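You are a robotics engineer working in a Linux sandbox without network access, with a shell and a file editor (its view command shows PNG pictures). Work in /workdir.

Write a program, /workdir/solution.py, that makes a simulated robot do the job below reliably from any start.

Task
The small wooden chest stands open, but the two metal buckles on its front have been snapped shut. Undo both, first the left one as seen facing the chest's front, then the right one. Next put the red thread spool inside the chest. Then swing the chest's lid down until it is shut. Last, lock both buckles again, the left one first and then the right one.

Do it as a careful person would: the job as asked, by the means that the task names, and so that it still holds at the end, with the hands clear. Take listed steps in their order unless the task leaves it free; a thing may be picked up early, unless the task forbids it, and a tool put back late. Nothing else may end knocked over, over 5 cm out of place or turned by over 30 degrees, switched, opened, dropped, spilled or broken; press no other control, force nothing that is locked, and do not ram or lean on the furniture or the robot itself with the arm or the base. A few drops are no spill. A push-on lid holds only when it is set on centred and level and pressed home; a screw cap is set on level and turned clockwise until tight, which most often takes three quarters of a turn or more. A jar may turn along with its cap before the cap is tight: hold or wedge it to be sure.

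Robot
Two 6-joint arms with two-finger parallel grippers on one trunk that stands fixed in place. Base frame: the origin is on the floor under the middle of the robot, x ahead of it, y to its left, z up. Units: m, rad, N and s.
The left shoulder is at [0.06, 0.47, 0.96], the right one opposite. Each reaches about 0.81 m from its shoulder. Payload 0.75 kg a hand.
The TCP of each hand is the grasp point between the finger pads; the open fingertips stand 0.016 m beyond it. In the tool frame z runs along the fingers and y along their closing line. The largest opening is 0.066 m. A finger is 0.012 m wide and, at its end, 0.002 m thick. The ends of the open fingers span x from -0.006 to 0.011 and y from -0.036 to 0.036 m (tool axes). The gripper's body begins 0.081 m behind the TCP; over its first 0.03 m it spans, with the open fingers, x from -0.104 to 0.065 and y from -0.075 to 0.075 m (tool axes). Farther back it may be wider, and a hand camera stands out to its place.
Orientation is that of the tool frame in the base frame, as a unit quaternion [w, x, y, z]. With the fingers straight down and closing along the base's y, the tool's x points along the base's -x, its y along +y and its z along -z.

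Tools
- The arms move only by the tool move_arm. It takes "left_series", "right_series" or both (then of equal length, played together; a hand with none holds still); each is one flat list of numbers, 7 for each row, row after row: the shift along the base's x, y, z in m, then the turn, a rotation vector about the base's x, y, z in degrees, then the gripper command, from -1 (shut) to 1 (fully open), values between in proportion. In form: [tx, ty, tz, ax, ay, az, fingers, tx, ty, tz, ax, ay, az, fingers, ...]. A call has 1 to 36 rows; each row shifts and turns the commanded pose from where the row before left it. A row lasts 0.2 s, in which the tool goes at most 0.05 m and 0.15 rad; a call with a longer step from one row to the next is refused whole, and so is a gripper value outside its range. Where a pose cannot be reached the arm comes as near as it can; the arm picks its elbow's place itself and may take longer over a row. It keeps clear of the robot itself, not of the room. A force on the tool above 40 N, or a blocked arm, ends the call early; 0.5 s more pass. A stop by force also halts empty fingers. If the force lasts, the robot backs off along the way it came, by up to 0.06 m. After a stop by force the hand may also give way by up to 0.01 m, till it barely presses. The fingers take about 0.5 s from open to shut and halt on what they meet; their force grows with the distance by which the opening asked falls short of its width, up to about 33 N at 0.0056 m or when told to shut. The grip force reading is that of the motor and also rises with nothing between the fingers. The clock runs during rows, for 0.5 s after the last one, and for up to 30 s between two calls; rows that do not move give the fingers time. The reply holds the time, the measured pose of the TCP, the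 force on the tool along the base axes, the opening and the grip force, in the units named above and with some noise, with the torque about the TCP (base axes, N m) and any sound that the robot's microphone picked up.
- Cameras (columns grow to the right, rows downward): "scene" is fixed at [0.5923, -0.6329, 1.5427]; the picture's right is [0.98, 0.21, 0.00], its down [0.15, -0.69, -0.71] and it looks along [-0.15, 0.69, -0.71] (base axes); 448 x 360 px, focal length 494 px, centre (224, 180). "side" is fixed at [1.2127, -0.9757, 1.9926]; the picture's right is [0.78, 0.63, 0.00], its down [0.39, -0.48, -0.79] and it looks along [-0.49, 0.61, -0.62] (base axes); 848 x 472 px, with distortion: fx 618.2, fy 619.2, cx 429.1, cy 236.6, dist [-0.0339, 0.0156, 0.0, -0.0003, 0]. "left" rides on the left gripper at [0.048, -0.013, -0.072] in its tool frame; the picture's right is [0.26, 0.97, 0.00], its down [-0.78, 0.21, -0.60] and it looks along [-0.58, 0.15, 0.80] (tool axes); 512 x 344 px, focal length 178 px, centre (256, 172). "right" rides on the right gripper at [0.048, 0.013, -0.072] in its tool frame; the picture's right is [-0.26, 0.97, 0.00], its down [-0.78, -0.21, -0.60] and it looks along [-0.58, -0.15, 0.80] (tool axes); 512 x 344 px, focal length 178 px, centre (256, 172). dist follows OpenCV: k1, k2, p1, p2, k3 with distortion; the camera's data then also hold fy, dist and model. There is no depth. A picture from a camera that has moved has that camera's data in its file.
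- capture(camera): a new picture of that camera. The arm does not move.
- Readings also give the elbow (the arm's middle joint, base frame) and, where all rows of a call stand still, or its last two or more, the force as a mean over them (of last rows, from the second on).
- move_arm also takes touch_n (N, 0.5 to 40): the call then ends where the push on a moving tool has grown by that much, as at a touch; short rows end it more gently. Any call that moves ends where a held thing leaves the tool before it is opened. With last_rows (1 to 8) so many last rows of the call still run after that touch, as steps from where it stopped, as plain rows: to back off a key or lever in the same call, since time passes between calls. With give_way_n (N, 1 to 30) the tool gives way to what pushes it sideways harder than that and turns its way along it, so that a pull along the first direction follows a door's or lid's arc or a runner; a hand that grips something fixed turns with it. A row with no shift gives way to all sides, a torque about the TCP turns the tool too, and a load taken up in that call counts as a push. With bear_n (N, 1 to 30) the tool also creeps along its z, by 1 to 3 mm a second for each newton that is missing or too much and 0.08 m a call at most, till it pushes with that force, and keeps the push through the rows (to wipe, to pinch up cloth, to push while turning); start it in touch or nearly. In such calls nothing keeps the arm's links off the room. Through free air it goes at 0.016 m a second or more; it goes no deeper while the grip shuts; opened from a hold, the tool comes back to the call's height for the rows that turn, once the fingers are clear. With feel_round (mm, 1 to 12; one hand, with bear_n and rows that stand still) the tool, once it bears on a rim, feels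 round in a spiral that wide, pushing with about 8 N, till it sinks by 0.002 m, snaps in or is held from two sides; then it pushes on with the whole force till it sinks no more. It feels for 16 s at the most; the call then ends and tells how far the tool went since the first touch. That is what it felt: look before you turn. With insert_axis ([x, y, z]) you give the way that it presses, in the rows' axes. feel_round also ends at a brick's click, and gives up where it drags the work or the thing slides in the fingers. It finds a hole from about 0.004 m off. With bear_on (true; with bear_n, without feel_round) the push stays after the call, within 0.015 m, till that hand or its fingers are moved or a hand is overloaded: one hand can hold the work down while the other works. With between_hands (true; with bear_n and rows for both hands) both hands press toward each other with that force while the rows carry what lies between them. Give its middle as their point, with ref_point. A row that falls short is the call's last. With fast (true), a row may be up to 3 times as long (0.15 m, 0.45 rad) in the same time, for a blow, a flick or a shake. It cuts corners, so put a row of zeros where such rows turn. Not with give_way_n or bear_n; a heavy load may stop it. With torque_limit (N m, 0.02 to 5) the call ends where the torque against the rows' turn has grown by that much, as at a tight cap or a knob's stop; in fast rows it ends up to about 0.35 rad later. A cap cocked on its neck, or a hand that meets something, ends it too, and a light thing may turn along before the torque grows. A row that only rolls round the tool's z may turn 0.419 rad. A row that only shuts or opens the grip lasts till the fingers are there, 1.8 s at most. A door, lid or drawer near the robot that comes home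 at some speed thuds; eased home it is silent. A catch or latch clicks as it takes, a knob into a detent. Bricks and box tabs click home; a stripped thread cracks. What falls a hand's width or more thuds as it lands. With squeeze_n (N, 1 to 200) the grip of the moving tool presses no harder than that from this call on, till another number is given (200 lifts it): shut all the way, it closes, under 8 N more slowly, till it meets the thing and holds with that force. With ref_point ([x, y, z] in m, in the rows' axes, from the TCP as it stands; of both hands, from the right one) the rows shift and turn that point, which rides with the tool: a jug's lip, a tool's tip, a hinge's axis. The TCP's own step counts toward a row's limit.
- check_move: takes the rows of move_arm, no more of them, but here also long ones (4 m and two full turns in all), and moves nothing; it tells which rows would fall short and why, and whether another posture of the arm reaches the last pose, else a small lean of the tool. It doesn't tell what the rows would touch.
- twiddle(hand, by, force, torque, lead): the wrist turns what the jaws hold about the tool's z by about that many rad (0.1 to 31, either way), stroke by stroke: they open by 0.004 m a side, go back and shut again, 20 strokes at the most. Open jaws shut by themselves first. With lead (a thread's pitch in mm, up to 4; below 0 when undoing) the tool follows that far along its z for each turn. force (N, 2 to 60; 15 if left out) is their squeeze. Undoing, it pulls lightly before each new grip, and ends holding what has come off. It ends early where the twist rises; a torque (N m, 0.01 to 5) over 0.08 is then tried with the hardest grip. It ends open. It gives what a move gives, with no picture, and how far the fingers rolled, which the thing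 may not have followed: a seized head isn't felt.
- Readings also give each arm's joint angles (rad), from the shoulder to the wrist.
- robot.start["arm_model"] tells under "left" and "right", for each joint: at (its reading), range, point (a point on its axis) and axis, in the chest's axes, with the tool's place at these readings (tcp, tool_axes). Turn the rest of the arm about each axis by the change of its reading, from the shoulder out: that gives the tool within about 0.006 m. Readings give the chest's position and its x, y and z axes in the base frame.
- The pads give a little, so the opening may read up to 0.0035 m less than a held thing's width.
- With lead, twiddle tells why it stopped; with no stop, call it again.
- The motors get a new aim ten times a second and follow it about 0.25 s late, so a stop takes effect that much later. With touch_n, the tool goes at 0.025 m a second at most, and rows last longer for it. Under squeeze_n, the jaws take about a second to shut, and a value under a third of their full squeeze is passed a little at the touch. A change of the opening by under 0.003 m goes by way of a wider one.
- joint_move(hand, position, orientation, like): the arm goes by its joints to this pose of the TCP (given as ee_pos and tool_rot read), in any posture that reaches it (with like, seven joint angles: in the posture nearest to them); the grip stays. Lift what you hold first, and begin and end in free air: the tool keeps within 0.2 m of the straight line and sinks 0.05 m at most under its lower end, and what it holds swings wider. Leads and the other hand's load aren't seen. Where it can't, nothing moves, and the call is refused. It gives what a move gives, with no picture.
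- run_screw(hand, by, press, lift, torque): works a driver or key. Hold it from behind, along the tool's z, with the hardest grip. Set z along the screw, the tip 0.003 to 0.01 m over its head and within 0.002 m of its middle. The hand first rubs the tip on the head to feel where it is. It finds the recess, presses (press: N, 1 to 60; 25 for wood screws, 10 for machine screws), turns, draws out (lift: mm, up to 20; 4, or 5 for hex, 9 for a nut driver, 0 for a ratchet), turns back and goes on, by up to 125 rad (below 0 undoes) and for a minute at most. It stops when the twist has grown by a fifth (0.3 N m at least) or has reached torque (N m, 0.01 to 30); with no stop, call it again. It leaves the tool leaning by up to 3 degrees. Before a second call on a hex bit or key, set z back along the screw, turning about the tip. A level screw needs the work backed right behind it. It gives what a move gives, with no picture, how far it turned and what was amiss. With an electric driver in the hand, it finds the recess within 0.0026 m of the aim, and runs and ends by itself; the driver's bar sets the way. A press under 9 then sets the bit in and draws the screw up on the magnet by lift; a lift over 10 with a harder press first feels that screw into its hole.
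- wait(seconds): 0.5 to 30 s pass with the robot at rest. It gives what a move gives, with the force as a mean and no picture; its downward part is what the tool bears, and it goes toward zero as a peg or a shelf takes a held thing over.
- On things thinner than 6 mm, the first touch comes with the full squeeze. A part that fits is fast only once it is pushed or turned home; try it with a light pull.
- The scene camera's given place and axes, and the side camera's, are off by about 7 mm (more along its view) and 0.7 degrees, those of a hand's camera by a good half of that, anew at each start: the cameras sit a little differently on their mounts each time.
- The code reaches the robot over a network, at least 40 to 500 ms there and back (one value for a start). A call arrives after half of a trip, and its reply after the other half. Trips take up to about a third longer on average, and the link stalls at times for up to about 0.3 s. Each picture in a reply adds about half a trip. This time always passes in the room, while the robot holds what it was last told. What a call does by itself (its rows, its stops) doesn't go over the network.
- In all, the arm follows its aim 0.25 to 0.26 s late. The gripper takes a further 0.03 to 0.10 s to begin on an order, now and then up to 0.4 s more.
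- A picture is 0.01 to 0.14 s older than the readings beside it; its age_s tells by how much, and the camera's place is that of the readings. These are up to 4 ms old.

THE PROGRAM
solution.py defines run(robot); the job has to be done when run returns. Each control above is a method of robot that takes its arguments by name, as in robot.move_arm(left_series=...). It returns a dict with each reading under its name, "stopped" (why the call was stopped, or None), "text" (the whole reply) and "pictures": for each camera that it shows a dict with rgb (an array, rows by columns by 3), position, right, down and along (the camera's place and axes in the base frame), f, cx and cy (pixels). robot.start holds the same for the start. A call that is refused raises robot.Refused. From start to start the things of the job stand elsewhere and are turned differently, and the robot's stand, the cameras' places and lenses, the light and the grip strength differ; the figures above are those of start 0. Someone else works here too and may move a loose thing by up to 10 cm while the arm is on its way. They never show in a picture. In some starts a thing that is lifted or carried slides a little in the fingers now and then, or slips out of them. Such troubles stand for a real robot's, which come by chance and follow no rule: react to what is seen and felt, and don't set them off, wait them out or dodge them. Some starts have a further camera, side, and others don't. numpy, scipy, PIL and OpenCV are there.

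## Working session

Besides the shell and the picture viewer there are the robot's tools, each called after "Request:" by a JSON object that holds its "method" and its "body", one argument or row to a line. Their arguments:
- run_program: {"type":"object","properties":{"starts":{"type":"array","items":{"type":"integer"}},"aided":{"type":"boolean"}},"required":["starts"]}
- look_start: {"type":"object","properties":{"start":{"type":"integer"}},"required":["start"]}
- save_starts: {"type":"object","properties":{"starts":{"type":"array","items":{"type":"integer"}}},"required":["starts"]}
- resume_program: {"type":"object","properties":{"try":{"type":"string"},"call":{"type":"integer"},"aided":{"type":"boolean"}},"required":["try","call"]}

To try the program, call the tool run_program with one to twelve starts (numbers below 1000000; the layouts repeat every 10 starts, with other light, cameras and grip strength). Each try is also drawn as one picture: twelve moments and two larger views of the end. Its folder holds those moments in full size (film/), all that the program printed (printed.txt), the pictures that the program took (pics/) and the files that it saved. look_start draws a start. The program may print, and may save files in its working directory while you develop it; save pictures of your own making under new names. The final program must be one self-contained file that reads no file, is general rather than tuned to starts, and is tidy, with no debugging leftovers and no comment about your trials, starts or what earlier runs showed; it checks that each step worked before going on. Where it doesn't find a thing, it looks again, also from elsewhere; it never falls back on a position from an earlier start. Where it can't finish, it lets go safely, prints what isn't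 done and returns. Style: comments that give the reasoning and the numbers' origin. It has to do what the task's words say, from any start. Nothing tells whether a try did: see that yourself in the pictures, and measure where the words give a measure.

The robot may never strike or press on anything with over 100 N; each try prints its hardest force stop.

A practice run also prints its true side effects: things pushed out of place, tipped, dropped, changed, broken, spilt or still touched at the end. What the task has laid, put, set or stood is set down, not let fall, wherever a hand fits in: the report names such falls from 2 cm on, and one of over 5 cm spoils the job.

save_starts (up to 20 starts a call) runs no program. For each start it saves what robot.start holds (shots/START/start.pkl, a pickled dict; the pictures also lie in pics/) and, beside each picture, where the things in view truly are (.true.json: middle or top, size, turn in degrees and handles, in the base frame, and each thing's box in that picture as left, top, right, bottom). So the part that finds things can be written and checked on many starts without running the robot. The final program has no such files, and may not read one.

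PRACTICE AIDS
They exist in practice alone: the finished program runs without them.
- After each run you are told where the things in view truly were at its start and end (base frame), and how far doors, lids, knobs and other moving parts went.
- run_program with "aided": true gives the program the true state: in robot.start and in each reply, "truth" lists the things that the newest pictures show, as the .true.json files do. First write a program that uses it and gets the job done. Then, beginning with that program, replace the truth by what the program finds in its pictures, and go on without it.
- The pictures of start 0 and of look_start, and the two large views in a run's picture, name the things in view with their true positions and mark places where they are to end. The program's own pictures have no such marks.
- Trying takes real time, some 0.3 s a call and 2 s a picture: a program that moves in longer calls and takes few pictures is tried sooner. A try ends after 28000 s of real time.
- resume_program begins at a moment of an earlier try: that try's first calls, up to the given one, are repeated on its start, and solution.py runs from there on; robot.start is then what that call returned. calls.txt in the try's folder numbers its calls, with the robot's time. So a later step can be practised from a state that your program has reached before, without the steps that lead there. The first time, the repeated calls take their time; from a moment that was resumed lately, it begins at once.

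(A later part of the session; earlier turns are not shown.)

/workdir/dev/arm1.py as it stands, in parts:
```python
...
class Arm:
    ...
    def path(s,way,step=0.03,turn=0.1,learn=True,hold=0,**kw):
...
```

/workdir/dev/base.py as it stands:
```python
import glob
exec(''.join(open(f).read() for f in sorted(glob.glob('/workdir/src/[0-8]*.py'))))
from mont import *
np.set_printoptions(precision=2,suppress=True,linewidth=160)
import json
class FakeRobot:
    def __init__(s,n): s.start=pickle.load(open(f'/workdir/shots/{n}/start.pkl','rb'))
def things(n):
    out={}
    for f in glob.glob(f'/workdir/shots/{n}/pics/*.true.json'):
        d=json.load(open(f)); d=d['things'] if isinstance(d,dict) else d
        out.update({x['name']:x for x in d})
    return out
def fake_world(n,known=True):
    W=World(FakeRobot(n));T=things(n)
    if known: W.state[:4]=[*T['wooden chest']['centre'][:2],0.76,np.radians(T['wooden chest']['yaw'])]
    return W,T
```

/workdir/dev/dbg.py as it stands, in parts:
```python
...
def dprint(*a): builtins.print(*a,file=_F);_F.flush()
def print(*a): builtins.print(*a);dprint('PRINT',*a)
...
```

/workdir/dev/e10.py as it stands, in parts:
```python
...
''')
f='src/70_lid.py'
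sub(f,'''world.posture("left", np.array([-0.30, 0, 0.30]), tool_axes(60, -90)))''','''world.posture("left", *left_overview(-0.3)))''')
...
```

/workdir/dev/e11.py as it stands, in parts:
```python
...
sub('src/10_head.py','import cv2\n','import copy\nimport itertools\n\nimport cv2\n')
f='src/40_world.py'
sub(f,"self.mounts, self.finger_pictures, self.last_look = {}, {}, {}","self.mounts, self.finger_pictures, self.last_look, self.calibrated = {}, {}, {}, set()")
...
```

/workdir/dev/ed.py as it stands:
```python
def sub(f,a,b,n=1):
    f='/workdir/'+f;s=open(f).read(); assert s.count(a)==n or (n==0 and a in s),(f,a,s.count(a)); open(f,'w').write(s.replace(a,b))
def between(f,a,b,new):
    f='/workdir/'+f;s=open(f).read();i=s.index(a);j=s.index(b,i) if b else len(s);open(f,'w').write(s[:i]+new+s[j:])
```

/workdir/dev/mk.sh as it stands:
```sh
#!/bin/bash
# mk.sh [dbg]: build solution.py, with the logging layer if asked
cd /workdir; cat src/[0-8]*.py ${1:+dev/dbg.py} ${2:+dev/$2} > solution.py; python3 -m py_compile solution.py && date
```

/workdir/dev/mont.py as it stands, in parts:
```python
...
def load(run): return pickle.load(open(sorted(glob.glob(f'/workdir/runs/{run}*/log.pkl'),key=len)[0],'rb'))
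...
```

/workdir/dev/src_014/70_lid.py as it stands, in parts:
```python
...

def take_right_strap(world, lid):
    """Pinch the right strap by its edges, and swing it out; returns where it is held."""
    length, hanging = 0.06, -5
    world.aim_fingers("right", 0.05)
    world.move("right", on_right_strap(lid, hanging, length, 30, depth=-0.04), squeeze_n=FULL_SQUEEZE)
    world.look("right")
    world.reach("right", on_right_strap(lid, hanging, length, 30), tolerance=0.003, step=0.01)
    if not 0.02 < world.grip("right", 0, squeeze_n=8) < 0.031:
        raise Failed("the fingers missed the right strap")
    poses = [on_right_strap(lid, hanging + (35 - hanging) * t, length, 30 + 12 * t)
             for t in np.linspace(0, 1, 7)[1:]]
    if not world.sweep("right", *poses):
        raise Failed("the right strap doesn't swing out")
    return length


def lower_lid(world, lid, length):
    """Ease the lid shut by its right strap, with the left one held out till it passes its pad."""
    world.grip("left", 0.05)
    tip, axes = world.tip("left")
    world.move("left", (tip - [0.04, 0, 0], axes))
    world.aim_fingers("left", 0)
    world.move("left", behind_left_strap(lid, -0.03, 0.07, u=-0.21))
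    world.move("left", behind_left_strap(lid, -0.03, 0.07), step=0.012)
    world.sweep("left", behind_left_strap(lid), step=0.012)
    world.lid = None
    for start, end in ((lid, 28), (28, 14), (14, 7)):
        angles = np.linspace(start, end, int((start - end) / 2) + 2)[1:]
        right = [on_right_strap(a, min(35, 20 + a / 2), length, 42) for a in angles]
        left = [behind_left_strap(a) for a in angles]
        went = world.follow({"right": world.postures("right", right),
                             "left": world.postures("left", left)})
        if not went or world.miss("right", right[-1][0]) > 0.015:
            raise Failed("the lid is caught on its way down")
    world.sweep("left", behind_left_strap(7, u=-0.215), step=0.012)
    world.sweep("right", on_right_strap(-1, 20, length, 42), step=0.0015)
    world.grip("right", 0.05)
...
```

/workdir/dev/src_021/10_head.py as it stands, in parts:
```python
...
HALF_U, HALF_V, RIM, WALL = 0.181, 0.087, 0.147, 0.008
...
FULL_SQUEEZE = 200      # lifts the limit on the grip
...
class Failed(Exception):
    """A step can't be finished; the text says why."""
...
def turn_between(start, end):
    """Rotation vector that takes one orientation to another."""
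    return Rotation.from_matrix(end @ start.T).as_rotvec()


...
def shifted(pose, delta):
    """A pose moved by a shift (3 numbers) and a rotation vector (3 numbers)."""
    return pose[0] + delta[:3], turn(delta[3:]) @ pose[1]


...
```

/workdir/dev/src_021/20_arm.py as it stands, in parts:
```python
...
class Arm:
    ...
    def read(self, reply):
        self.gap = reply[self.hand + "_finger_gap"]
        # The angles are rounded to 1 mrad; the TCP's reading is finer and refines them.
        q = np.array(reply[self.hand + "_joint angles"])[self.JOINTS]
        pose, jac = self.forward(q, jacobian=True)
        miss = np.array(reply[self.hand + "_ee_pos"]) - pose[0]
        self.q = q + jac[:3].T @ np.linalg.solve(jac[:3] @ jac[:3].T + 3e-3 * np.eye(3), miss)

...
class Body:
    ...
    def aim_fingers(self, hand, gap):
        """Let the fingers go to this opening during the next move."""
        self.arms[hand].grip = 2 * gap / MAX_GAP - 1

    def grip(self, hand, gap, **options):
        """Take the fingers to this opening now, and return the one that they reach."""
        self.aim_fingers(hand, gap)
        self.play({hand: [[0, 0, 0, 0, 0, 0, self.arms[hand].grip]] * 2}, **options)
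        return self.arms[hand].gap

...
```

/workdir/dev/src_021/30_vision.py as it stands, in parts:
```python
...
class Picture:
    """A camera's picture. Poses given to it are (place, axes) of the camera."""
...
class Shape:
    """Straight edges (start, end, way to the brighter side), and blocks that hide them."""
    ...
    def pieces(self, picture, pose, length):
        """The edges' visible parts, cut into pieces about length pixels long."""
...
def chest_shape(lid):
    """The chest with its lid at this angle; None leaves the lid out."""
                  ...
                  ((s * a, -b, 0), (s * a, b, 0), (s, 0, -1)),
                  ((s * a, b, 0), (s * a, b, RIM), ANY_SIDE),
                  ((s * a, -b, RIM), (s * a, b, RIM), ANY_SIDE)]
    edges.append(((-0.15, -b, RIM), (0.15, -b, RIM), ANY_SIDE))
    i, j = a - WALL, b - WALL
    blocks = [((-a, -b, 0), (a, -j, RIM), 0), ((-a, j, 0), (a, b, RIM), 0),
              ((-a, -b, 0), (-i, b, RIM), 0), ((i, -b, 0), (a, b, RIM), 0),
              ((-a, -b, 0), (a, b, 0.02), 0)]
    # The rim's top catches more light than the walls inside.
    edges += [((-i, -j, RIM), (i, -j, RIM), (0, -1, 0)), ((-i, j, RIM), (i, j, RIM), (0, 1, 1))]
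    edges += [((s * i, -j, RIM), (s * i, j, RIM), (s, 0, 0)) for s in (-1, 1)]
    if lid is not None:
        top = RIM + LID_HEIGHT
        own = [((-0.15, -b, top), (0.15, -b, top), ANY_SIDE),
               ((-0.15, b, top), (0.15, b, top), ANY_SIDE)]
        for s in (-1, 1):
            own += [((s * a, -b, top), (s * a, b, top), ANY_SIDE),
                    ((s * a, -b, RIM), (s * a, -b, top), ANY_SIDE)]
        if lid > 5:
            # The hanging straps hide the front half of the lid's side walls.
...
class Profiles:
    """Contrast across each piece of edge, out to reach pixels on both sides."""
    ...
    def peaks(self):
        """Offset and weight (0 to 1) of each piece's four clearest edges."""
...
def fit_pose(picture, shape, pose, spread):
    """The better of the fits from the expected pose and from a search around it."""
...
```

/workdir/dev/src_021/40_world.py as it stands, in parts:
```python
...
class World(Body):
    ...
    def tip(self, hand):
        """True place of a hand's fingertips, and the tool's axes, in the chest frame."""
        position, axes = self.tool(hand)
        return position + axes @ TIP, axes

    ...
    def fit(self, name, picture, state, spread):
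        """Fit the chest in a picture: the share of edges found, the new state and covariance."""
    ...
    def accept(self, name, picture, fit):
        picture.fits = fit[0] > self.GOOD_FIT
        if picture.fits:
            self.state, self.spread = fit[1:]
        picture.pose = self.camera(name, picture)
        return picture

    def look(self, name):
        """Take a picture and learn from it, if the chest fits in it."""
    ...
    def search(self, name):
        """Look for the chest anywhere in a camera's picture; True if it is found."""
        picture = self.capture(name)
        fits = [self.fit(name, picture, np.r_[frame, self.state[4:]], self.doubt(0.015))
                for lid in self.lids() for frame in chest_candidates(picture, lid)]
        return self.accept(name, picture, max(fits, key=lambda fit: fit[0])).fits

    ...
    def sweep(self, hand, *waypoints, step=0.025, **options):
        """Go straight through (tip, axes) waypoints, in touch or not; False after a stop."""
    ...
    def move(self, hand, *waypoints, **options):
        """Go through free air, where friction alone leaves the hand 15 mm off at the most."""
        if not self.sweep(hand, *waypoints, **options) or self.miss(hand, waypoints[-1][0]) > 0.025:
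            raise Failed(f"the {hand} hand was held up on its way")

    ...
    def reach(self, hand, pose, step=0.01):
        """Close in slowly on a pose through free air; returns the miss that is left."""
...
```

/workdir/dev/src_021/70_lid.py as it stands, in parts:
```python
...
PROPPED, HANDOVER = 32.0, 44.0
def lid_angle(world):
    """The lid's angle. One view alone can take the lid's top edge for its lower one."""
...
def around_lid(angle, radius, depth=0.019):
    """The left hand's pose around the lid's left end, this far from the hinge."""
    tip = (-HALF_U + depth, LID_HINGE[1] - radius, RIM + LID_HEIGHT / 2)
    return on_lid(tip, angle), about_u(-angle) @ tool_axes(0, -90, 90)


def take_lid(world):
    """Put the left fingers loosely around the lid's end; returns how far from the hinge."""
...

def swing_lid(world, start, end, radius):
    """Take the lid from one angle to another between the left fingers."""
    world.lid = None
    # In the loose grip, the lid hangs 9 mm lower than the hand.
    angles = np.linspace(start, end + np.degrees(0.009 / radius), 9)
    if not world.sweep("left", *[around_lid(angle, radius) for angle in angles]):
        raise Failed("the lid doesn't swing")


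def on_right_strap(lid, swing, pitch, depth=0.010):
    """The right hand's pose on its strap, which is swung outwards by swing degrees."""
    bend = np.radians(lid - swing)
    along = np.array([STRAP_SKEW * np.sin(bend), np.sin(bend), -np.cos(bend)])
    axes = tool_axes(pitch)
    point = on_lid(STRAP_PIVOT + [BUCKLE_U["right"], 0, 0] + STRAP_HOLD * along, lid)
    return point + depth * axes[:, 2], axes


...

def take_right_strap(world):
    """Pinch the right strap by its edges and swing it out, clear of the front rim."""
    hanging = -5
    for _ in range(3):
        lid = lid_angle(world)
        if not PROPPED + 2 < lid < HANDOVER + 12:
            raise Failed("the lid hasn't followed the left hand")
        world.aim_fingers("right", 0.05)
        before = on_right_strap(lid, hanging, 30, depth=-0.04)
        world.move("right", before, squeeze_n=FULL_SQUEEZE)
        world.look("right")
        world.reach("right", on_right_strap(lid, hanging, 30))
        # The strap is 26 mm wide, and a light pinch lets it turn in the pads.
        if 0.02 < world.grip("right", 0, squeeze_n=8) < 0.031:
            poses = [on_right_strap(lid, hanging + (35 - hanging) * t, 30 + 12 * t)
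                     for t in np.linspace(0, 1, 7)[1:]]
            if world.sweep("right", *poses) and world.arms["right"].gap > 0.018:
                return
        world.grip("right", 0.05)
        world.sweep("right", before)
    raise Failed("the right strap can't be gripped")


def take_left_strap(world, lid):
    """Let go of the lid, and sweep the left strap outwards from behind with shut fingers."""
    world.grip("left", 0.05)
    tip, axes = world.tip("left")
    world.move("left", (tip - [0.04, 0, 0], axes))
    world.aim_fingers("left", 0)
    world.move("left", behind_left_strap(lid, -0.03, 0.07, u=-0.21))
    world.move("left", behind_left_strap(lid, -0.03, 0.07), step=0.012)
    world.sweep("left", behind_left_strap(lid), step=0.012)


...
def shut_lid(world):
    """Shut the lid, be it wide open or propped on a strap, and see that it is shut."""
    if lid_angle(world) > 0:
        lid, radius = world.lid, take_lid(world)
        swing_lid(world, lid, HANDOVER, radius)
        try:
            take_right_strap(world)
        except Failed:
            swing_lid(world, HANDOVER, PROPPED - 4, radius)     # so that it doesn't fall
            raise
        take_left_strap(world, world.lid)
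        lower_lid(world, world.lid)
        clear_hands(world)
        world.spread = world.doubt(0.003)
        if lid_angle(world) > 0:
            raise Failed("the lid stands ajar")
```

```bash
cd /workdir && for d in runs/021_* runs/020_* runs/018_*; do echo -n "$d: "; grep -E 'lid_angle' $d/dbg.txt | grep -E '^[0-9]+ c.*right tip|= lid_angle' | sed -E 's/.* L=([0-9-]+).*/T\1/; s/.*= lid_angle \[\] /s/' | tr '\n' ' '; echo; done; grep -n -B12 -A12 FAILED runs/021_start42/dbg.txt | cut -c1-220
```

```text
runs/021_start33: T95 s95.0 T40 s42.0 T-0 s0.0 
runs/021_start38: T95 s95.0 T38 s39.0 T-0 s0.0 
runs/021_start40: T95 s95.0 T44 s43.0 T-0 s0.0 
runs/021_start41: T95 s95.0 T47 s47.0 T-0 s0.0 
runs/021_start42: T95 s95.0 T42 s42.0 T-0 s0.0 
runs/021_start44: T95 s95.0 T33 s34.0 T33 s34.0 T34 s35.0 T-0 s0.0 
runs/021_start45: T95 s95.0 T42 s41.0 T-0 s0.0 
runs/021_start46: T95 s95.0 T36 s37.0 T-0 s0.0 
runs/021_start47: T95 s95.0 T40 s40.0 T-0 s0.0 
runs/021_start49: T95 s95.0 T41 s41.0 T-0 s0.0 
runs/021_start53: T95 s95.0 T43 s45.0 T-0 s0.0 
runs/021_start58: T95 s95.0 T54 s54.0 T-0 s0.0 
runs/020_start30: T95 s95.0 T44 s45.0 T-0 s0.0 
runs/020_start31: T95 s95.0 T39 s39.0 T-0 s0.0 
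runs/020_start32: T95 s95.0 T44 s44.0 T-0 s0.0 
runs/020_start33: 
runs/020_start34: T95 s95.0 T39 s40.0 T-0 s0.0 
runs/020_start35: T95 s95.0 T44 s44.0 T-0 s0.0 
runs/020_start36: T95 s95.0 T42 s43.0 T-0 s0.0 
runs/020_start37: T95 s95.0 T44 s44.0 T-0 s0.0 
runs/020_start38: 
runs/020_start39: T95 s95.0 T42 s40.0 T-0 s0.0 
runs/020_start43: T95 s95.0 T41 s42.0 T-0 s0.0 
runs/020_start48: T95 s95.0 T45 s46.0 T-0 s0.0 
runs/018_start20: T95 s95.0 T43 s44.0 T-0 s0.0 
runs/018_start21: T95 s95.0 T39 s39.0 T-0 s0.0 
runs/018_start22: T95 s95.0 T42 s42.0 T-0 s0.0 
runs/018_start23: T95 s95.0 T41 s42.0 T-0 s0.0 
runs/018_start24: T95 s95.0 T46 s47.0 T-0 s0.0 
runs/018_start25: T95 s95.0 T41 s43.0 T-0 s0.0 
runs/018_start26: T95 s95.0 T43 s44.0 T-0 s0.0 
runs/018_start27: T95 s95.0 T41 s42.0 T-0 s0.0 
runs/018_start28: T95 s95.0 T41 s42.0 T-0 s0.0 
runs/018_start29: T95 s95.0 T44 s45.0 T-0 s0.0 
169-   > c121 withdraw r to [ 162.8 -130.5  220. ] miss [3.  0.3 0.2] | dq [  -2 -130 -144 -317  210  365] err [ -3   4 -10 -11   4  11] lag [ 4 49 16  4 -3 -4] F [ -1  -1 -10] gap 65.8
170-   > c122 withdraw l to [-253.5 -105.2  139.3] miss [ 1.8 -0.1  3.7] | dq [  28 -120  134   34  -17  -13] err [ 0 -6 -5  2  3 -4] lag [-2 38 -4 -4  6  4] F [ 8 -8 -9] gap 0.1
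171-   > c123 withdraw l to [-253.5 -105.2  220. ] miss [ 0.4 -0.6  4.8] | dq [   0 -270  -61  181  316 -217] err [ 0 -9 -3 -2  4  1] lag [-2 38 15 -4 -3  4] F [  2   0 -12] gap 65.8
172-   > c125 lid_angle r to [ 100. -220.  220.] miss [-0.2  0.7  4.5] | dq [  50 -337  526  138 -166 -163] err [-1 -5 -5  2  5 -4] lag [-2 49 -4 -4  6  4] F [17  6  0] gap 65.8
173-34 c126 t214 lid_angle right tip [  99.8 -219.3  224.5] gap 65.8 | L=-0 LB=2 LLS=-3 RB=2 RLS=-4 C(0.600 0.012 -45) S[ 84.9 -32.5 133. ] tilt 0
174-      fit 0.67 [-5.7  3.9 -2.2] 0.67 0.69
175-35 c127 t214 lid_angle scene | L=-0 LB=2 LLS=-3 RB=2 RLS=-4 C(0.600 0.012 -45) S[ 84.9 -32.5 133. ] tilt 0
176-      fit 0.58 [0. 0. 0.]
177-  = lid_angle [] 0.0
178-   > c128 swing_buckle r to [-166.5 -190.   230. ] miss [ 0.8 -0.1 -0.2] | dq [ 649  167 -425 -816  492 1195] err [-2  0  0  1  2 -2] lag [-2  4 16  4 -3 -4] F [ -9 -18  -6] gap 65.8
179-36 c129 t223 swing_buckle right tip [-165.7 -190.1  229.8] gap 65.8 | L=-0 LB=2 LLS=-3 RB=2 RLS=-4 C(0.600 0.012 -45) S[ 84.9 -32.5 133. ] tilt 0
180-      fit 0.58 [0. 0. 0.] 0.58 0.67
181:   FAILED the right hand's camera doesn't show the chest where it was ['run', 'run', 'persist', 'swing_buckle', 'locate']
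182-   > c130 withdraw r to [-165.7 -208.8  265.1] miss [-1.9  1.3  1.9] | dq [ 10 -76  -7   2  84  -1] err [  3   4 -12   0   6   3] lag [-2 49 16 -4 -3 -4] F [ 0 -1 -9] gap 65.8
183-   > c131 withdraw r to [-165.7 -208.8  265.1] miss [-1.7 -0.3  2.3] | dq [-3 -4 12  0 -6 -3] err [ 1 -5  2  6 -5  3] lag [ 4 49 -4 -4  6  4] F [ 8 16  2] gap 65.8
184-37 c134 t228 check_chest right tip [ -51.  -190.6  228.9] gap 65.8 | L=-0 LB=2 LLS=-3 RB=2 RLS=-4 C(0.600 0.012 -45) S[ 84.9 -32.5 133. ] tilt 0
185-      fit 0.65 [ 3.9 -2.8 -0.4] 0.65 0.67
186-   > c135 swing_buckle r to [-166.5 -190.   230. ] miss [-0.2  0.6  0.6] | dq [ 277   61  -92 -180   36  368] err [ 1  4 -8 -1  7  0] lag [-2  4 16  4 -3 -4] F [ -9 -18  -7] gap 65.8
187-38 c136 t230 swing_buckle right tip [-166.7 -189.4  230.6] gap 65.8 | L=-0 LB=2 LLS=-3 RB=2 RLS=-4 C(0.600 0.012 -45) S[ 84.9 -32.5 133. ] tilt 0
188-      fit 0.64 [ 2.8 -0.8  0.7] 0.64 0.64
189-   > c137 buckle_angle r to [-166.5 -138.   130. ] miss [ 0.7 -1.9 -0.9] | dq [   3  164  195 -332 -564  328] err [ 0 -4  9 -1 -3  4] lag [-2  4 -4  4  6 -4] F [2 4 6] gap 65.8
190-39 c138 t232 buckle_angle right tip [-165.8 -139.9  129.1] gap 65.8 | L=-0 LB=2 LLS=-3 RB=2 RLS=-4 C(0.600 0.012 -45) S[ 84.9 -32.5 133. ] tilt 0
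191-      fit 0.77 [-4.  -2.7 -0.2]
192-   > c139 buckle_angle r to [-166.5 -138.    75. ] miss [ 2.3 -0.9 -1.2] | dq [  -4  107   16 -204  -94  213] err [-4 -1  8 -9 -6 10] lag [ 4  4 -4  4  6 -4] F [1 2 5] gap 65.8
193-40 c140 t234 buckle_angle right tip [-164.2 -138.9   73.8] gap 65.8 | L=-0 LB=2 LLS=-3 RB=2 RLS=-4 C(0.600 0.012 -45) S[ 84.9 -32.5 133. ] tilt 0
```

```bash
cd /workdir && cat > dev/fs.py <<'E'
import sys,glob,re,collections,numpy as np
D=collections.defaultdict(list)
for r in sys.argv[1:]:
  for f in sorted(glob.glob('/workdir/runs/%s_*/dbg.txt'%r)):
    L=open(f).read().split('\n');key=None
    for l in L:
        m=re.match(r'^(\d+) c\d+ t\d+ (\S+) (\S+)(.*)',l)
        if m:
            lid=re.search(r' L=(-?\d+)',l); lid=abs(int(lid[1])) if lid else -1
            z=re.search(r'tip \[\s*(\S+)\s+(\S+)\s+(\S+?)\s*\]',l)
            key=(m[2],m[3],'shut' if 0<=lid<5 else 'open' if lid>90 else 'mid' if lid>0 else '?', (int(round(float(z[3])/50)*50) if z and m[2]=='buckle_angle' else ''))
        m=re.match(r'^ +fit (\S+)',l)
        if m and key: D[key].append((float(m[1]),f.split('/')[3][4:]))
for k in sorted(D,key=str):
    v=sorted(D[k]);a=np.array([x[0] for x in v])
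    print(k,len(a),'med %.2f'%np.median(a),' '.join('%.2f(%s)'%(x,s[5:]) for x,s in v[:4]))
E
python3 dev/fs.py 021 020 018
```

```text
('approach_spool', 'right', 'open', '') 24 med 0.79 0.71(39) 0.73(39) 0.73(45) 0.76(32)
('buckle_angle', 'right', 'open', 100) 85 med 0.82 0.65(25) 0.66(42) 0.68(25) 0.68(42)
('buckle_angle', 'right', 'open', 150) 284 med 0.78 0.65(23) 0.65(38) 0.67(23) 0.68(23)
('buckle_angle', 'right', 'open', 50) 199 med 0.85 0.65(25) 0.66(42) 0.67(25) 0.71(44)
('buckle_angle', 'right', 'shut', 100) 50 med 0.84 0.73(22) 0.73(39) 0.76(46) 0.76(46)
('buckle_angle', 'right', 'shut', 150) 210 med 0.80 0.62(33) 0.62(38) 0.64(31) 0.64(41)
('buckle_angle', 'right', 'shut', 50) 162 med 0.85 0.73(47) 0.75(23) 0.75(33) 0.76(48)
('check_chest', 'right', 'mid', '') 1 med 0.88 0.88(44)
('check_chest', 'right', 'open', '') 32 med 0.81 0.74(41) 0.74(45) 0.75(38) 0.75(38)
('check_chest', 'right', 'shut', '') 2 med 0.69 0.65(42) 0.73(39)
('find_chest', 'right', 'open', '') 10 med 0.81 0.72(23) 0.72(24) 0.79(21) 0.80(29)
('find_spool', 'right', 'open', '') 21 med 0.79 0.68(23) 0.70(23) 0.72(24) 0.73(24)
('find_spool', 'scene', 'open', '') 1 med 0.68 0.68(23)
('lid_angle', 'right', 'mid', '') 34 med 0.83 0.72(23) 0.77(41) 0.77(45) 0.78(24)
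('lid_angle', 'right', 'open', '') 32 med 0.83 0.71(23) 0.77(45) 0.77(48) 0.78(31)
('lid_angle', 'right', 'shut', '') 32 med 0.72 0.60(23) 0.63(48) 0.64(31) 0.65(24)
('lid_angle', 'scene', 'mid', '') 34 med 0.67 0.53(34) 0.55(21) 0.57(23) 0.58(39)
('lid_angle', 'scene', 'open', '') 32 med 0.83 0.66(21) 0.69(40) 0.71(23) 0.73(36)
('lid_angle', 'scene', 'shut', '') 32 med 0.59 0.39(40) 0.43(36) 0.47(39) 0.48(21)
('line_up', 'right', 'open', '') 210 med 0.82 0.71(42) 0.72(25) 0.72(47) 0.73(25)
('line_up', 'right', 'shut', '') 146 med 0.83 0.72(38) 0.74(23) 0.74(39) 0.74(39)
('persist', 'right', 'open', '') 1 med 0.80 0.80(29)
('pick_spool', 'right', 'open', '') 13 med 0.79 0.66(23) 0.73(24) 0.77(29) 0.78(21)
('search', 'scene', 'open', '') 34 med 0.78 0.70(38) 0.70(38) 0.73(20) 0.74(23)
('spool_in_hand', 'right', 'open', '') 32 med 0.80 0.65(24) 0.67(39) 0.68(38) 0.75(45)
('spool_views', 'right', 'open', '') 44 med 0.78 0.71(45) 0.72(45) 0.73(38) 0.73(38)
('spool_views', 'scene', 'open', '') 3 med 0.79 0.75(53) 0.79(33) 0.82(43)
('spool_views', 'side', 'open', '') 1 med 0.50 0.50(33)
('swing_buckle', 'right', 'open', '') 54 med 0.82 0.76(32) 0.76(38) 0.76(45) 0.77(37)
('swing_buckle', 'right', 'shut', '') 46 med 0.73 0.58(42) 0.60(32) 0.61(31) 0.61(48)
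('take_lid', 'left', 'mid', '') 2 med 0.65 0.57(44) 0.73(44)
('take_lid', 'left', 'open', '') 64 med 0.79 0.56(47) 0.63(27) 0.65(29) 0.65(41)
('take_right_strap', 'right', 'mid', '') 32 med 0.59 0.50(31) 0.51(47) 0.54(38) 0.55(27)
```

```bash
cd /workdir && export OMP_NUM_THREADS=1 && cat > dev/eg.py <<'E'
import sys,glob,pickle,collections,numpy as np
sys.path.insert(0,'/workdir')
src=''.join(open(f).read() for f in sorted(glob.glob('/workdir/src/[0-8]*.py')))
exec(src)
state=sys.argv[1]
D=collections.defaultdict(lambda: collections.defaultdict(list))
for r in sys.argv[2:]:
  for f in sorted(glob.glob('/workdir/runs/%s_*/log.pkl'%r)):
    for tag,d in pickle.load(open(f,'rb')):
        name=list(d['pictures'])[0]
        if name!='right' or d['found']<0.6: continue
        T=d['truth']
        if 'chest lid' not in T: continue
        lid=T['chest lid']['now']
        if state=='shut' and abs(lid)>2: continue
        if state=='open' and abs(lid)<90: continue
        p=Picture(d['pictures'][name]);p.covered=d['covered']
        sh=chest_shape(0.0 if state=='shut' else 95.0)
        for i,e in enumerate(sh.edges):
            one=Shape([e],sh.blocks);pc=one.pieces(p,d['pose'],12)
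            if not len(pc): continue
            pr=Profiles(p,d['pose'],pc,3);o,w=pr.peaks();fit=(w*np.exp(-.5*(o/.8)**2));k=fit.argmax(1);ii=np.arange(len(k))
            grp='far' if d['tip']['right'][0][2]>0.2 else 'mid' if d['tip']['right'][0][2]>0.11 else 'near'
            D[i][grp].append((len(pc),fit.max(1).mean(),np.median(o[ii,k])))
for i in sorted(D):
    e=sh.edges[i];s='%2d %s %s'%(i,np.round(e[0]*1000).astype(int),np.round(e[1]*1000).astype(int))
    s=s.ljust(44)
    for g in ('far','mid','near'):
        v=np.array(D[i][g])
        s+=(' | %s n%3d pcs %4.1f fit %.2f off %+.1f'%(g,len(v),v[:,0].mean(),np.average(v[:,1],weights=v[:,0]),np.median(v[:,2])) if len(v) else ' |'+' '*39)
    print(s)
E
python3 dev/eg.py shut 021 020
```

```text
 0 [-150  -87    0] [150 -87   0]            | far n 69 pcs 11.4 fit 0.90 off -0.1 | mid n149 pcs 13.3 fit 0.93 off -0.0 | near n253 pcs 20.0 fit 0.94 off +0.1
 1 [-156  -88    0] [-177  -88    0]         | far n 24 pcs  1.0 fit 0.72 off +0.6 | mid n 71 pcs  2.0 fit 0.95 off +0.0 | near n120 pcs  2.2 fit 0.86 off +0.3
 2 [-181  -88    0] [-181  -88   60]         | far n 24 pcs  2.0 fit 0.61 off +0.5 | mid n 71 pcs  4.8 fit 0.80 off +0.4 | near n120 pcs  6.1 fit 0.85 off +0.3
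 3 [-154  -88    2] [-154  -88   60]         | far n 34 pcs  1.9 fit 0.61 off +0.1 | mid n 71 pcs  4.3 fit 0.42 off -0.2 | near n120 pcs  5.7 fit 0.37 off -0.4
 4 [-181  -87  102] [-181  -87  147]         | far n 38 pcs  2.1 fit 0.59 off +0.1 | mid n 71 pcs  4.5 fit 0.79 off +0.1 | near n120 pcs  5.4 fit 0.89 off +0.0
 5 [-181  -87    0] [-181   87    0]         | far n 22 pcs  3.2 fit 0.68 off +0.2 | mid n 71 pcs  4.5 fit 0.82 off +0.0 | near n120 pcs  3.0 fit 0.89 off -0.1
 6 [-181   87    0] [-181   87  147]         | far n  9 pcs  3.7 fit 0.69 off -0.3 | mid n 24 pcs  6.4 fit 0.79 off +0.1 | near n 36 pcs  7.2 fit 0.80 off -0.1
 7 [-181  -87  147] [-181   87  147]         | far n 22 pcs  2.7 fit 0.72 off -0.1 | mid n 46 pcs  1.1 fit 0.70 off -0.5 | near n120 pcs  2.3 fit 0.79 off +0.4
 8 [156 -88   0] [177 -88   0]               | far n 69 pcs  1.0 fit 0.93 off +0.1 | mid n 84 pcs  1.9 fit 0.94 off +0.0 | near n133 pcs  2.2 fit 0.90 off -0.2
 9 [181 -88   0] [181 -88  60]               | far n 69 pcs  2.3 fit 0.47 off -0.4 | mid n 78 pcs  4.6 fit 0.80 off -0.3 | near n133 pcs  5.8 fit 0.78 off -0.4
10 [154 -88   2] [154 -88  60]               | far n 69 pcs  2.3 fit 0.57 off -0.3 | mid n 93 pcs  4.3 fit 0.43 off +0.3 | near n142 pcs  5.6 fit 0.35 off +0.1
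11 [181 -87 102] [181 -87 147]               | far n 69 pcs  2.3 fit 0.56 off +0.1 | mid n 78 pcs  4.2 fit 0.76 off +0.1 | near n133 pcs  5.2 fit 0.91 off +0.2
12 [181 -87   0] [181  87   0]               |                                        | mid n  2 pcs  1.0 fit 0.87 off +0.4 |                                       
14 [181 -87 147] [181  87 147]               |                                        |                                        | near n  2 pcs  1.0 fit 0.61 off -0.8
15 [-150  -87  147] [150 -87 147]            | far n 69 pcs 17.3 fit 0.71 off +0.3 | mid n149 pcs  4.8 fit 0.75 off -0.4 | near n253 pcs  5.2 fit 0.79 off -0.5
16 [-173  -79  147] [173 -79 147]            |                                        | mid n 39 pcs  6.9 fit 0.19 off +0.9 |                                       
20 [-150  -87  180] [150 -87 180]            | far n 69 pcs 12.6 fit 0.82 off -0.1 | mid n149 pcs  4.9 fit 0.85 off +0.1 | near n211 pcs  6.4 fit 0.82 off +0.2
21 [-150   87  180] [150  87 180]            | far n 69 pcs  5.5 fit 0.52 off +0.3 | mid n  3 pcs  5.3 fit 0.76 off -0.0 |                                       
22 [-181  -87  180] [-181   87  180]         | far n 45 pcs  5.8 fit 0.71 off -0.2 | mid n 39 pcs  1.0 fit 0.51 off +0.7 | near n119 pcs  3.6 fit 0.76 off +0.6
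23 [-181  -87  147] [-181  -87  180]         | far n 28 pcs  1.8 fit 0.66 off -0.1 | mid n 71 pcs  3.8 fit 0.72 off -0.4 | near n120 pcs  4.2 fit 0.91 off -0.0
24 [181 -87 180] [181  87 180]               | far n 66 pcs  3.1 fit 0.55 off +0.6 | mid n  2 pcs  1.0 fit 0.03 off +2.2 | near n  3 pcs  1.0 fit 0.89 off -0.3
25 [181 -87 147] [181 -87 180]               | far n 69 pcs  2.0 fit 0.50 off +0.1 | mid n 78 pcs  3.7 fit 0.85 off +0.1 | near n133 pcs  3.9 fit 0.87 off +0.2
```

```bash
cd /workdir && export OMP_NUM_THREADS=1 && cp -r src dev/src_021b && cd dev && python3 - <<'E'
from ed import *
sub('src/30_vision.py','''    # The rim's top catches more light than the walls inside.
    edges += [((-i, -j, RIM), (i, -j, RIM), (0, -1, 0)), ((-i, j, RIM), (i, j, RIM), (0, 1, 1))]
    edges += [((s * i, -j, RIM), (s * i, j, RIM), (s, 0, 0)) for s in (-1, 1)]
''','''    if lid != 0:        # the rim's top catches more light than the walls inside
        edges += [((-i, -j, RIM), (i, -j, RIM), (0, -1, 0)), ((-i, j, RIM), (i, j, RIM), (0, 1, 1))]
        edges += [((s * i, -j, RIM), (s * i, j, RIM), (s, 0, 0)) for s in (-1, 1)]
''')
E
cat > wf.py <<'E'
import sys,glob,pickle,collections,numpy as np
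src=''.join(open(f).read() for f in sorted(glob.glob('/workdir/src/[0-8]*.py')))
exec(src)
rng=np.random.default_rng(0)
R=collections.defaultdict(list);W=collections.defaultdict(list)
for r in sys.argv[1:]:
  for f in sorted(glob.glob('/workdir/runs/%s_*/log.pkl'%r)):
    for tag,d in pickle.load(open(f,'rb')):
        name=list(d['pictures'])[0]
        if name!='right' or d['tip']['right'][0][2]<0.2: continue
        T=d['truth']
        if 'chest lid' not in T: continue
        lid=T['chest lid']['now']
        if 2<abs(lid)<90: continue
        st='shut' if abs(lid)<2 else 'open'
        if st=='open' and rng.random()<.6: continue
        p=Picture(d['pictures'][name]);p.covered=d['covered']
        sh=chest_shape(0.0 if st=='shut' else 95.0)
        S=np.diag([.005]*3+[.02]*3)**2
        R[st].append(fit_pose(p,sh,d['pose'],S)[2])
        for k in range(3):
            a=rng.uniform(0,6.28);m=rng.uniform(.035,.1)
            ps=shifted(d['pose'],np.r_[m*np.cos(a),m*np.sin(a),0,0,0,0])
            dl,_,fo=fit_pose(p,sh,ps,S)
            e=shifted(ps,dl)[0]-d['pose'][0]
            if np.linalg.norm(e)>.015: W[st].append((fo,*e))
for st in R:
    print(st,'right',np.round(np.sort(R[st])[:12],2),np.median(R[st]))
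    w=np.array(W[st]);print('  wrong',len(w),np.round(np.percentile(w[:,0],[50,75,90,95,99,100]),2))
    near=w[np.abs(w[:,2])>.03];print('  wrong in v',len(near),np.round(np.percentile(near[:,0],[50,75,90,95,99,100]),2))
E
python3 wf.py 021 020
```

```text
open right [0.73 0.74 0.74 0.75 0.75 0.76 0.76 0.76 0.76 0.76 0.76 0.77] 0.8105903199953535
  wrong 218 [0.38 0.53 0.63 0.69 0.75 0.78]
  wrong in v 119 [0.28 0.33 0.39 0.46 0.48 0.52]
shut right [0.57 0.61 0.63 0.63 0.64 0.65 0.65 0.66 0.67 0.67 0.68 0.68] 0.7603466353786447
  wrong 210 [0.45 0.57 0.66 0.71 0.78 0.81]
  wrong in v 99 [0.33 0.39 0.47 0.49 0.61 0.64]
```

```bash
cd /workdir/dev && python3 - <<'E'
from ed import *
between('src/70_lid.py','def swing_lid','def on_right_strap','''def swing_lid(world, by, radius):
    """Turn the left hand about the hinge by so many degrees, with the lid between its fingers."""
    world.lid = None
    start = np.degrees(turn_between(world.tip("left")[1], around_lid(0, radius)[1])[0])
    if not world.sweep("left", *[around_lid(start + by * t, radius) for t in np.linspace(0, 1, 9)]):
        raise Failed("the lid doesn't swing")


''')
between('src/70_lid.py','def take_right_strap','def take_left_strap','''def take_right_strap(world, lid):
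    """Pinch the right strap by its edges and swing it out past the rim; True if it is held."""
    hanging = -5
    world.aim_fingers("right", 0.05)
    before = on_right_strap(lid, hanging, 30, depth=-0.04)
    world.move("right", before, squeeze_n=FULL_SQUEEZE)
    world.look("right")
    world.reach("right", on_right_strap(lid, hanging, 30))
    # The strap is 26 mm wide, and a light pinch lets it turn in the pads.
    if 0.02 < world.grip("right", 0, squeeze_n=8) < 0.031:
        poses = [on_right_strap(lid, hanging + (35 - hanging) * t, 30 + 12 * t)
                 for t in np.linspace(0, 1, 7)[1:]]
        if world.sweep("right", *poses) and world.arms["right"].gap > 0.018:
            return True
    world.grip("right", 0.05)
    world.sweep("right", before)
    return False


def hand_over(world, radius):
    """Tip the lid with the left hand, and take its weight with the right one."""
    # In the loose grip, the lid hangs 9 mm lower than the hand.
    swing_lid(world, HANDOVER - world.lid + np.degrees(0.009 / radius), radius)
    for _ in range(5):
        lid = lid_angle(world)
        if abs(lid - HANDOVER) > 22:
            raise Failed("the lid hasn't followed the left hand")
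        # So close to the hinge, each millimetre that the arm is off makes a degree.
        if not PROPPED + 4 < lid < HANDOVER + 10:
            swing_lid(world, HANDOVER - lid, radius)
        elif take_right_strap(world, lid):
            return
    raise Failed("the right strap can't be gripped")


''')
between('src/70_lid.py','        lid, radius = world.lid, take_lid(world)','        take_left_strap(world, world.lid)','''        radius = take_lid(world)
        try:
            hand_over(world, radius)
        except Failed:
            swing_lid(world, PROPPED - 4 - HANDOVER, radius)    # onto its straps, or it would fall
            raise
''')
sub('src/40_world.py','''        picture.fits = fit[0] > self.GOOD_FIT
''','''        # A shut chest lacks the rim's bright edges, and seen from above it fits 0.06 worse.
        picture.fits = fit[0] > self.GOOD_FIT - 0.06 * (self.lid == 0)
''')
E
cat x3.py; cat dry.py | head -60; sed -n '/^def shut_lid/,$p' ../src/70_lid.py
```

```text
# ---- injected troubles, by layout (aided only)
LAYOUTS= [[0.439, -0.073], [0.537, -0.122], [0.519, -0.078], [0.373, -0.012], [0.472, -0.042], [0.385, -0.032], [0.518, -0.155], [0.552, -0.205], [0.38, -0.025], [0.419, -0.071]]
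S={}
def lose(world):
    world.grip('right',0.045);world.grip('right',0);raise Failed('injected slip')
_ssd=set_spool_down
def set_spool_down(world,foot):
    n=S['n'];first=not S.get('done');S['done']=True
    tip,axes=world.tip('right')
    if n==8 and foot is SPOOL_PLACE: raise Failed('injected')
    if first and n in (0,1,2):
        world.move('right',(tip+{0:0.03,1:0.12,2:0.07}[n]*UP,axes));lose(world)
    if first and n in (4,5):
        world.move('right',(tip+0.17*UP,axes));world.move('right',(np.array([{4:-0.02,5:-0.12}[n],-0.05,0.2]),tool_axes(37)));lose(world)
    if first and n in (6,9,3):
        # lay it down by turning the hand about its fingers' axis
        world.move('right',(tip+0.05*UP,axes));world.sweep('right',(np.r_[tip[0],-0.135,0.06],tool_axes(60,{6:0,9:25,3:-20}[n],{6:-50,9:45,3:50}[n])));lose(world)
    _ssd(world,foot)
def shove(world):
    world.state[:4]+=[0.05,0.05,0,0.25]
_run2=run
def run(robot):
    c=np.array(_truth(robot.start)['thread spool']['centre'][:2]);n=S['n']=int(np.linalg.norm(np.array(LAYOUTS)-c,axis=1).argmin());dprint('LAYOUT',n)
    old=dict(STEPS);STEPS.clear();keys=list(old)
    if n==7:
        for i,k in enumerate(keys):
            if i in (1,4): STEPS['shove%d'%i]=(shove,)
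            STEPS[k]=old[k]
    else: STEPS[keys[2]]=old[keys[2]]
    _run2(robot)
# kinematic dry run of the whole job over all layouts, with vision replaced by the truth
from base import *
import traceback,sys
class Sim:
    class Refused(Exception): pass
    def __init__(s,n):
        s.start=FakeRobot(n).start;s.arms={h:Arm(s,h) for h in('left','right')};s.cmd={h:a.forward(a.q) for h,a in s.arms.items()};s.block=0;s.rec=[];s.t=0
    def reply(s):
        r=dict(stopped=None,pictures=s.start['pictures'])
        for h,a in s.arms.items():
            r[h+'_finger_gap']=a.gap;r[h+'_joint angles']=np.insert(a.q,2,0);r[h+'_ee_pos']=a.forward(a.q)[0]
        return r
    def note(s,h):
        f=sys._getframe();names=[]
        while f: names.append(f.f_code.co_name);f=f.f_back
        s.rec.append((h,[n for n in names if n in('swing_buckle','stow_spool','take_lid','swing_lid','take_right_strap','take_left_strap','lower_lid')][:1],s.arms[h].q.copy()))
    def move_arm(s,**k):
        for h,a in s.arms.items():
            if h+'_series' not in k: continue
            rows=np.array(k[h+'_series']).reshape(-1,7);assert len(rows)<=36;s.t+=0.2*len(rows)+0.5
            for r in rows:
                assert abs(r[6])<=1
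                s.cmd[h]=shifted(s.cmd[h],np.r_[r[:3],np.radians(r[3:6])]);a.q=a.inverse(s.cmd[h],a.q);s.note(h)
            a.gap=(r[6]+1)/2*MAX_GAP
            if a.gap==0 and h=='right':
                f=sys._getframe();names=[]
                while f: names.append(f.f_code.co_name);f=f.f_back
                a.gap=0.0365 if 'pull_loop' in names else 0.026
        return s.reply()
    def joint_move(s,hand,position,orientation,like):
        a=s.arms[hand];a.q=np.array(like)[Arm.JOINTS];s.cmd[hand]=a.forward(a.q);s.note(hand);return s.reply()
    def capture(s,camera): return s.reply()
Arm.BANDS={h:b*0 for h,b in Arm.BANDS.items()}
class P: fits=True
World.look=World.capture=lambda s,n:P
def search(s,n): s.state[:4]=FR;return True
World.search=search
def buckle_angle(world,side):
    axes=tool_axes(48)
    for height in (0.13, 0.075): world.move("right", ((BUCKLE_U[side], -0.138, height), axes))
    world.clicks+=ANG[0]==170
    return ANG.pop(0)
def spot_spool(p): return (1,SP.pop(0),UP)
def lid_angle(world,low=0,high=100):
    world.move("right", ((0.10, -0.22, 0.22), tool_axes(42)));world.lid=LA.pop(0);return world.lid
import base
def spool_in_hand(w): pass
for _f in (buckle_angle,spot_spool,lid_angle,spool_in_hand): setattr(base,_f.__name__,_f)
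_fi=Failed.__init__
def _f2(self,*a):
    Exception.__init__(self,*a);st=[f.name for f in traceback.extract_stack()]
    if 'spool_grip' not in st: print('FAILED',a,st[-6:-1])
Failed.__init__=_f2
if __name__=="__main__":
  for n in (0,1,2,3,4,8):
    T=things(n);FR=np.r_[T['wooden chest']['centre'][:2],0.76,np.radians(T['wooden chest']['yaw'])]
    c=in_frame((np.array(T['thread spool']['centre']),np.eye(3)),FR)[0];SP=[c,c,SPOOL_PLACE,SPOOL_PLACE];ANG=[170,110,2]*2+[2,115,170]*2;LA=[float(sys.argv[1]) if len(sys.argv)>1 else 95,44,0]
    R=Sim(n)
    try: run(R)
    except Exception: print(n,traceback.format_exc()[-300:])
def shut_lid(world):
    """Shut the lid, be it wide open or propped on a strap, and see that it is shut."""
    if lid_angle(world) > 0:
        radius = take_lid(world)
        try:
            hand_over(world, radius)
        except Failed:
            swing_lid(world, PROPPED - 4 - HANDOVER, radius)    # onto its straps, or it would fall
            raise
        take_left_strap(world, world.lid)
        lower_lid(world, world.lid)
        clear_hands(world)
        world.spread = world.doubt(0.003)
        if lid_angle(world) > 0:
            raise Failed("the lid stands ajar")
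```

```bash
cd /workdir/dev && export OMP_NUM_THREADS=1 && cat > x4.py <<'E'

# ---- injected: the first swing of the lid is off
_sl=swing_lid
B={}
def swing_lid(world,by,radius):
    if not B:
        B[0]=[-14,15,-9,19][int(np.random.default_rng().integers(4))];dprint('BIAS',B[0]);by+=B[0]
    dprint('  = swing_lid by %.1f'%by)
    _sl(world,by,radius)
E
./mk.sh && python3 dry.py && python3 dry.py 32 && ./mk.sh dbg x4.py
```

```text
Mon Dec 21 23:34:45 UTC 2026
The job is done.
0 173s r:swing_buckle e1.46 w0.21 l0.49 | r:stow_spool e1.34 w0.21 l0.58 | l:take_lid e1.81 w0.97 l0.59 | l:swing_lid e2.10 w0.96 l0.82 | r:take_right_strap e1.28 w0.46 l0.61 | l:take_left_strap e2.05 w0.35 l0.78 | l:lower_lid e2.06 w0.36 l0.78 | r:lower_lid e1.32 w0.37 l0.62
The job is done.
1 172s r:swing_buckle e1.21 w0.20 l0.37 | r:stow_spool e1.00 w0.36 l0.41 | l:take_lid e1.79 w0.97 l0.64 | l:swing_lid e2.02 w0.96 l0.78 | r:take_right_strap e0.94 w0.45 l0.42 | l:take_left_strap e2.08 w0.32 l0.78 | l:lower_lid e2.08 w0.33 l0.80 | r:lower_lid e1.01 w0.39 l0.49
The job is done.
2 172s r:swing_buckle e1.22 w0.21 l0.38 | r:stow_spool e1.00 w0.27 l0.41 | l:take_lid e1.81 w0.98 l0.63 | l:swing_lid e2.04 w0.97 l0.79 | r:take_right_strap e0.95 w0.44 l0.43 | l:take_left_strap e2.10 w0.32 l0.77 | l:lower_lid e2.10 w0.34 l0.77 | r:lower_lid e1.02 w0.38 l0.49
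The job is done.
3 173s r:swing_buckle e1.19 w0.21 l0.36 | r:stow_spool e1.08 w0.29 l0.45 | l:take_lid e2.08 w1.05 l0.32 | l:swing_lid e2.37 w1.14 l0.64 | r:take_right_strap e1.13 w0.30 l0.53 | l:take_left_strap e2.44 w0.40 l0.47 | l:lower_lid e2.44 w0.42 l0.45 | r:lower_lid e1.19 w0.23 l0.56
The job is done.
4 173s r:swing_buckle e1.21 w0.20 l0.37 | r:stow_spool e1.00 w0.31 l0.41 | l:take_lid e1.79 w0.97 l0.64 | l:swing_lid e2.02 w0.96 l0.78 | r:take_right_strap e0.94 w0.45 l0.42 | l:take_left_strap e2.08 w0.32 l0.78 | l:lower_lid e2.08 w0.33 l0.79 | r:lower_lid e1.01 w0.39 l0.49
The job is done.
8 173s r:swing_buckle e1.44 w0.20 l0.48 | r:stow_spool e1.43 w0.14 l0.55 | l:take_lid e2.09 w1.04 l0.26 | l:swing_lid e2.45 w1.13 l0.59 | r:take_right_strap e1.47 w0.25 l0.72 | l:take_left_strap e2.41 w0.45 l0.43 | l:lower_lid e2.41 w0.47 l0.51 | r:lower_lid e1.51 w0.19 l0.71
The job is done.
0 173s r:swing_buckle e1.46 w0.21 l0.49 | r:stow_spool e1.34 w0.21 l0.58 | l:take_lid e1.81 w0.99 l0.59 | l:swing_lid e2.15 w0.97 l0.81 | r:take_right_strap e1.28 w0.46 l0.61 | l:take_left_strap e2.05 w0.35 l0.78 | l:lower_lid e2.06 w0.36 l0.78 | r:lower_lid e1.32 w0.37 l0.62
The job is done.
1 172s r:swing_buckle e1.21 w0.20 l0.37 | r:stow_spool e1.00 w0.36 l0.41 | l:take_lid e1.79 w1.00 l0.64 | l:swing_lid e2.10 w0.97 l0.79 | r:take_right_strap e0.94 w0.45 l0.42 | l:take_left_strap e2.08 w0.32 l0.78 | l:lower_lid e2.08 w0.33 l0.80 | r:lower_lid e1.01 w0.39 l0.49
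The job is done.
2 172s r:swing_buckle e1.22 w0.21 l0.38 | r:stow_spool e1.00 w0.27 l0.41 | l:take_lid e1.81 w1.00 l0.62 | l:swing_lid e2.12 w0.99 l0.80 | r:take_right_strap e0.95 w0.44 l0.43 | l:take_left_strap e2.10 w0.32 l0.77 | l:lower_lid e2.10 w0.34 l0.77 | r:lower_lid e1.02 w0.38 l0.49
The job is done.
3 173s r:swing_buckle e1.19 w0.21 l0.36 | r:stow_spool e1.08 w0.29 l0.45 | l:take_lid e2.08 w1.05 l0.32 | l:swing_lid e2.47 w1.16 l0.61 | r:take_right_strap e1.13 w0.30 l0.53 | l:take_left_strap e2.44 w0.40 l0.47 | l:lower_lid e2.44 w0.42 l0.45 | r:lower_lid e1.19 w0.23 l0.56
The job is done.
4 173s r:swing_buckle e1.21 w0.20 l0.37 | r:stow_spool e1.00 w0.31 l0.41 | l:take_lid e1.79 w1.00 l0.64 | l:swing_lid e2.10 w0.97 l0.79 | r:take_right_strap e0.94 w0.45 l0.42 | l:take_left_strap e2.08 w0.32 l0.78 | l:lower_lid e2.08 w0.33 l0.79 | r:lower_lid e1.01 w0.39 l0.49
The job is done.
8 172s r:swing_buckle e1.44 w0.20 l0.48 | r:stow_spool e1.43 w0.14 l0.55 | l:take_lid e2.09 w1.04 l0.26 | l:swing_lid e2.52 w1.16 l0.57 | r:take_right_strap e1.47 w0.25 l0.72 | l:take_left_strap e2.41 w0.45 l0.43 | l:lower_lid e2.41 w0.47 l0.51 | r:lower_lid e1.51 w0.19 l0.71
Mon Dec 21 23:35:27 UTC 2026
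```

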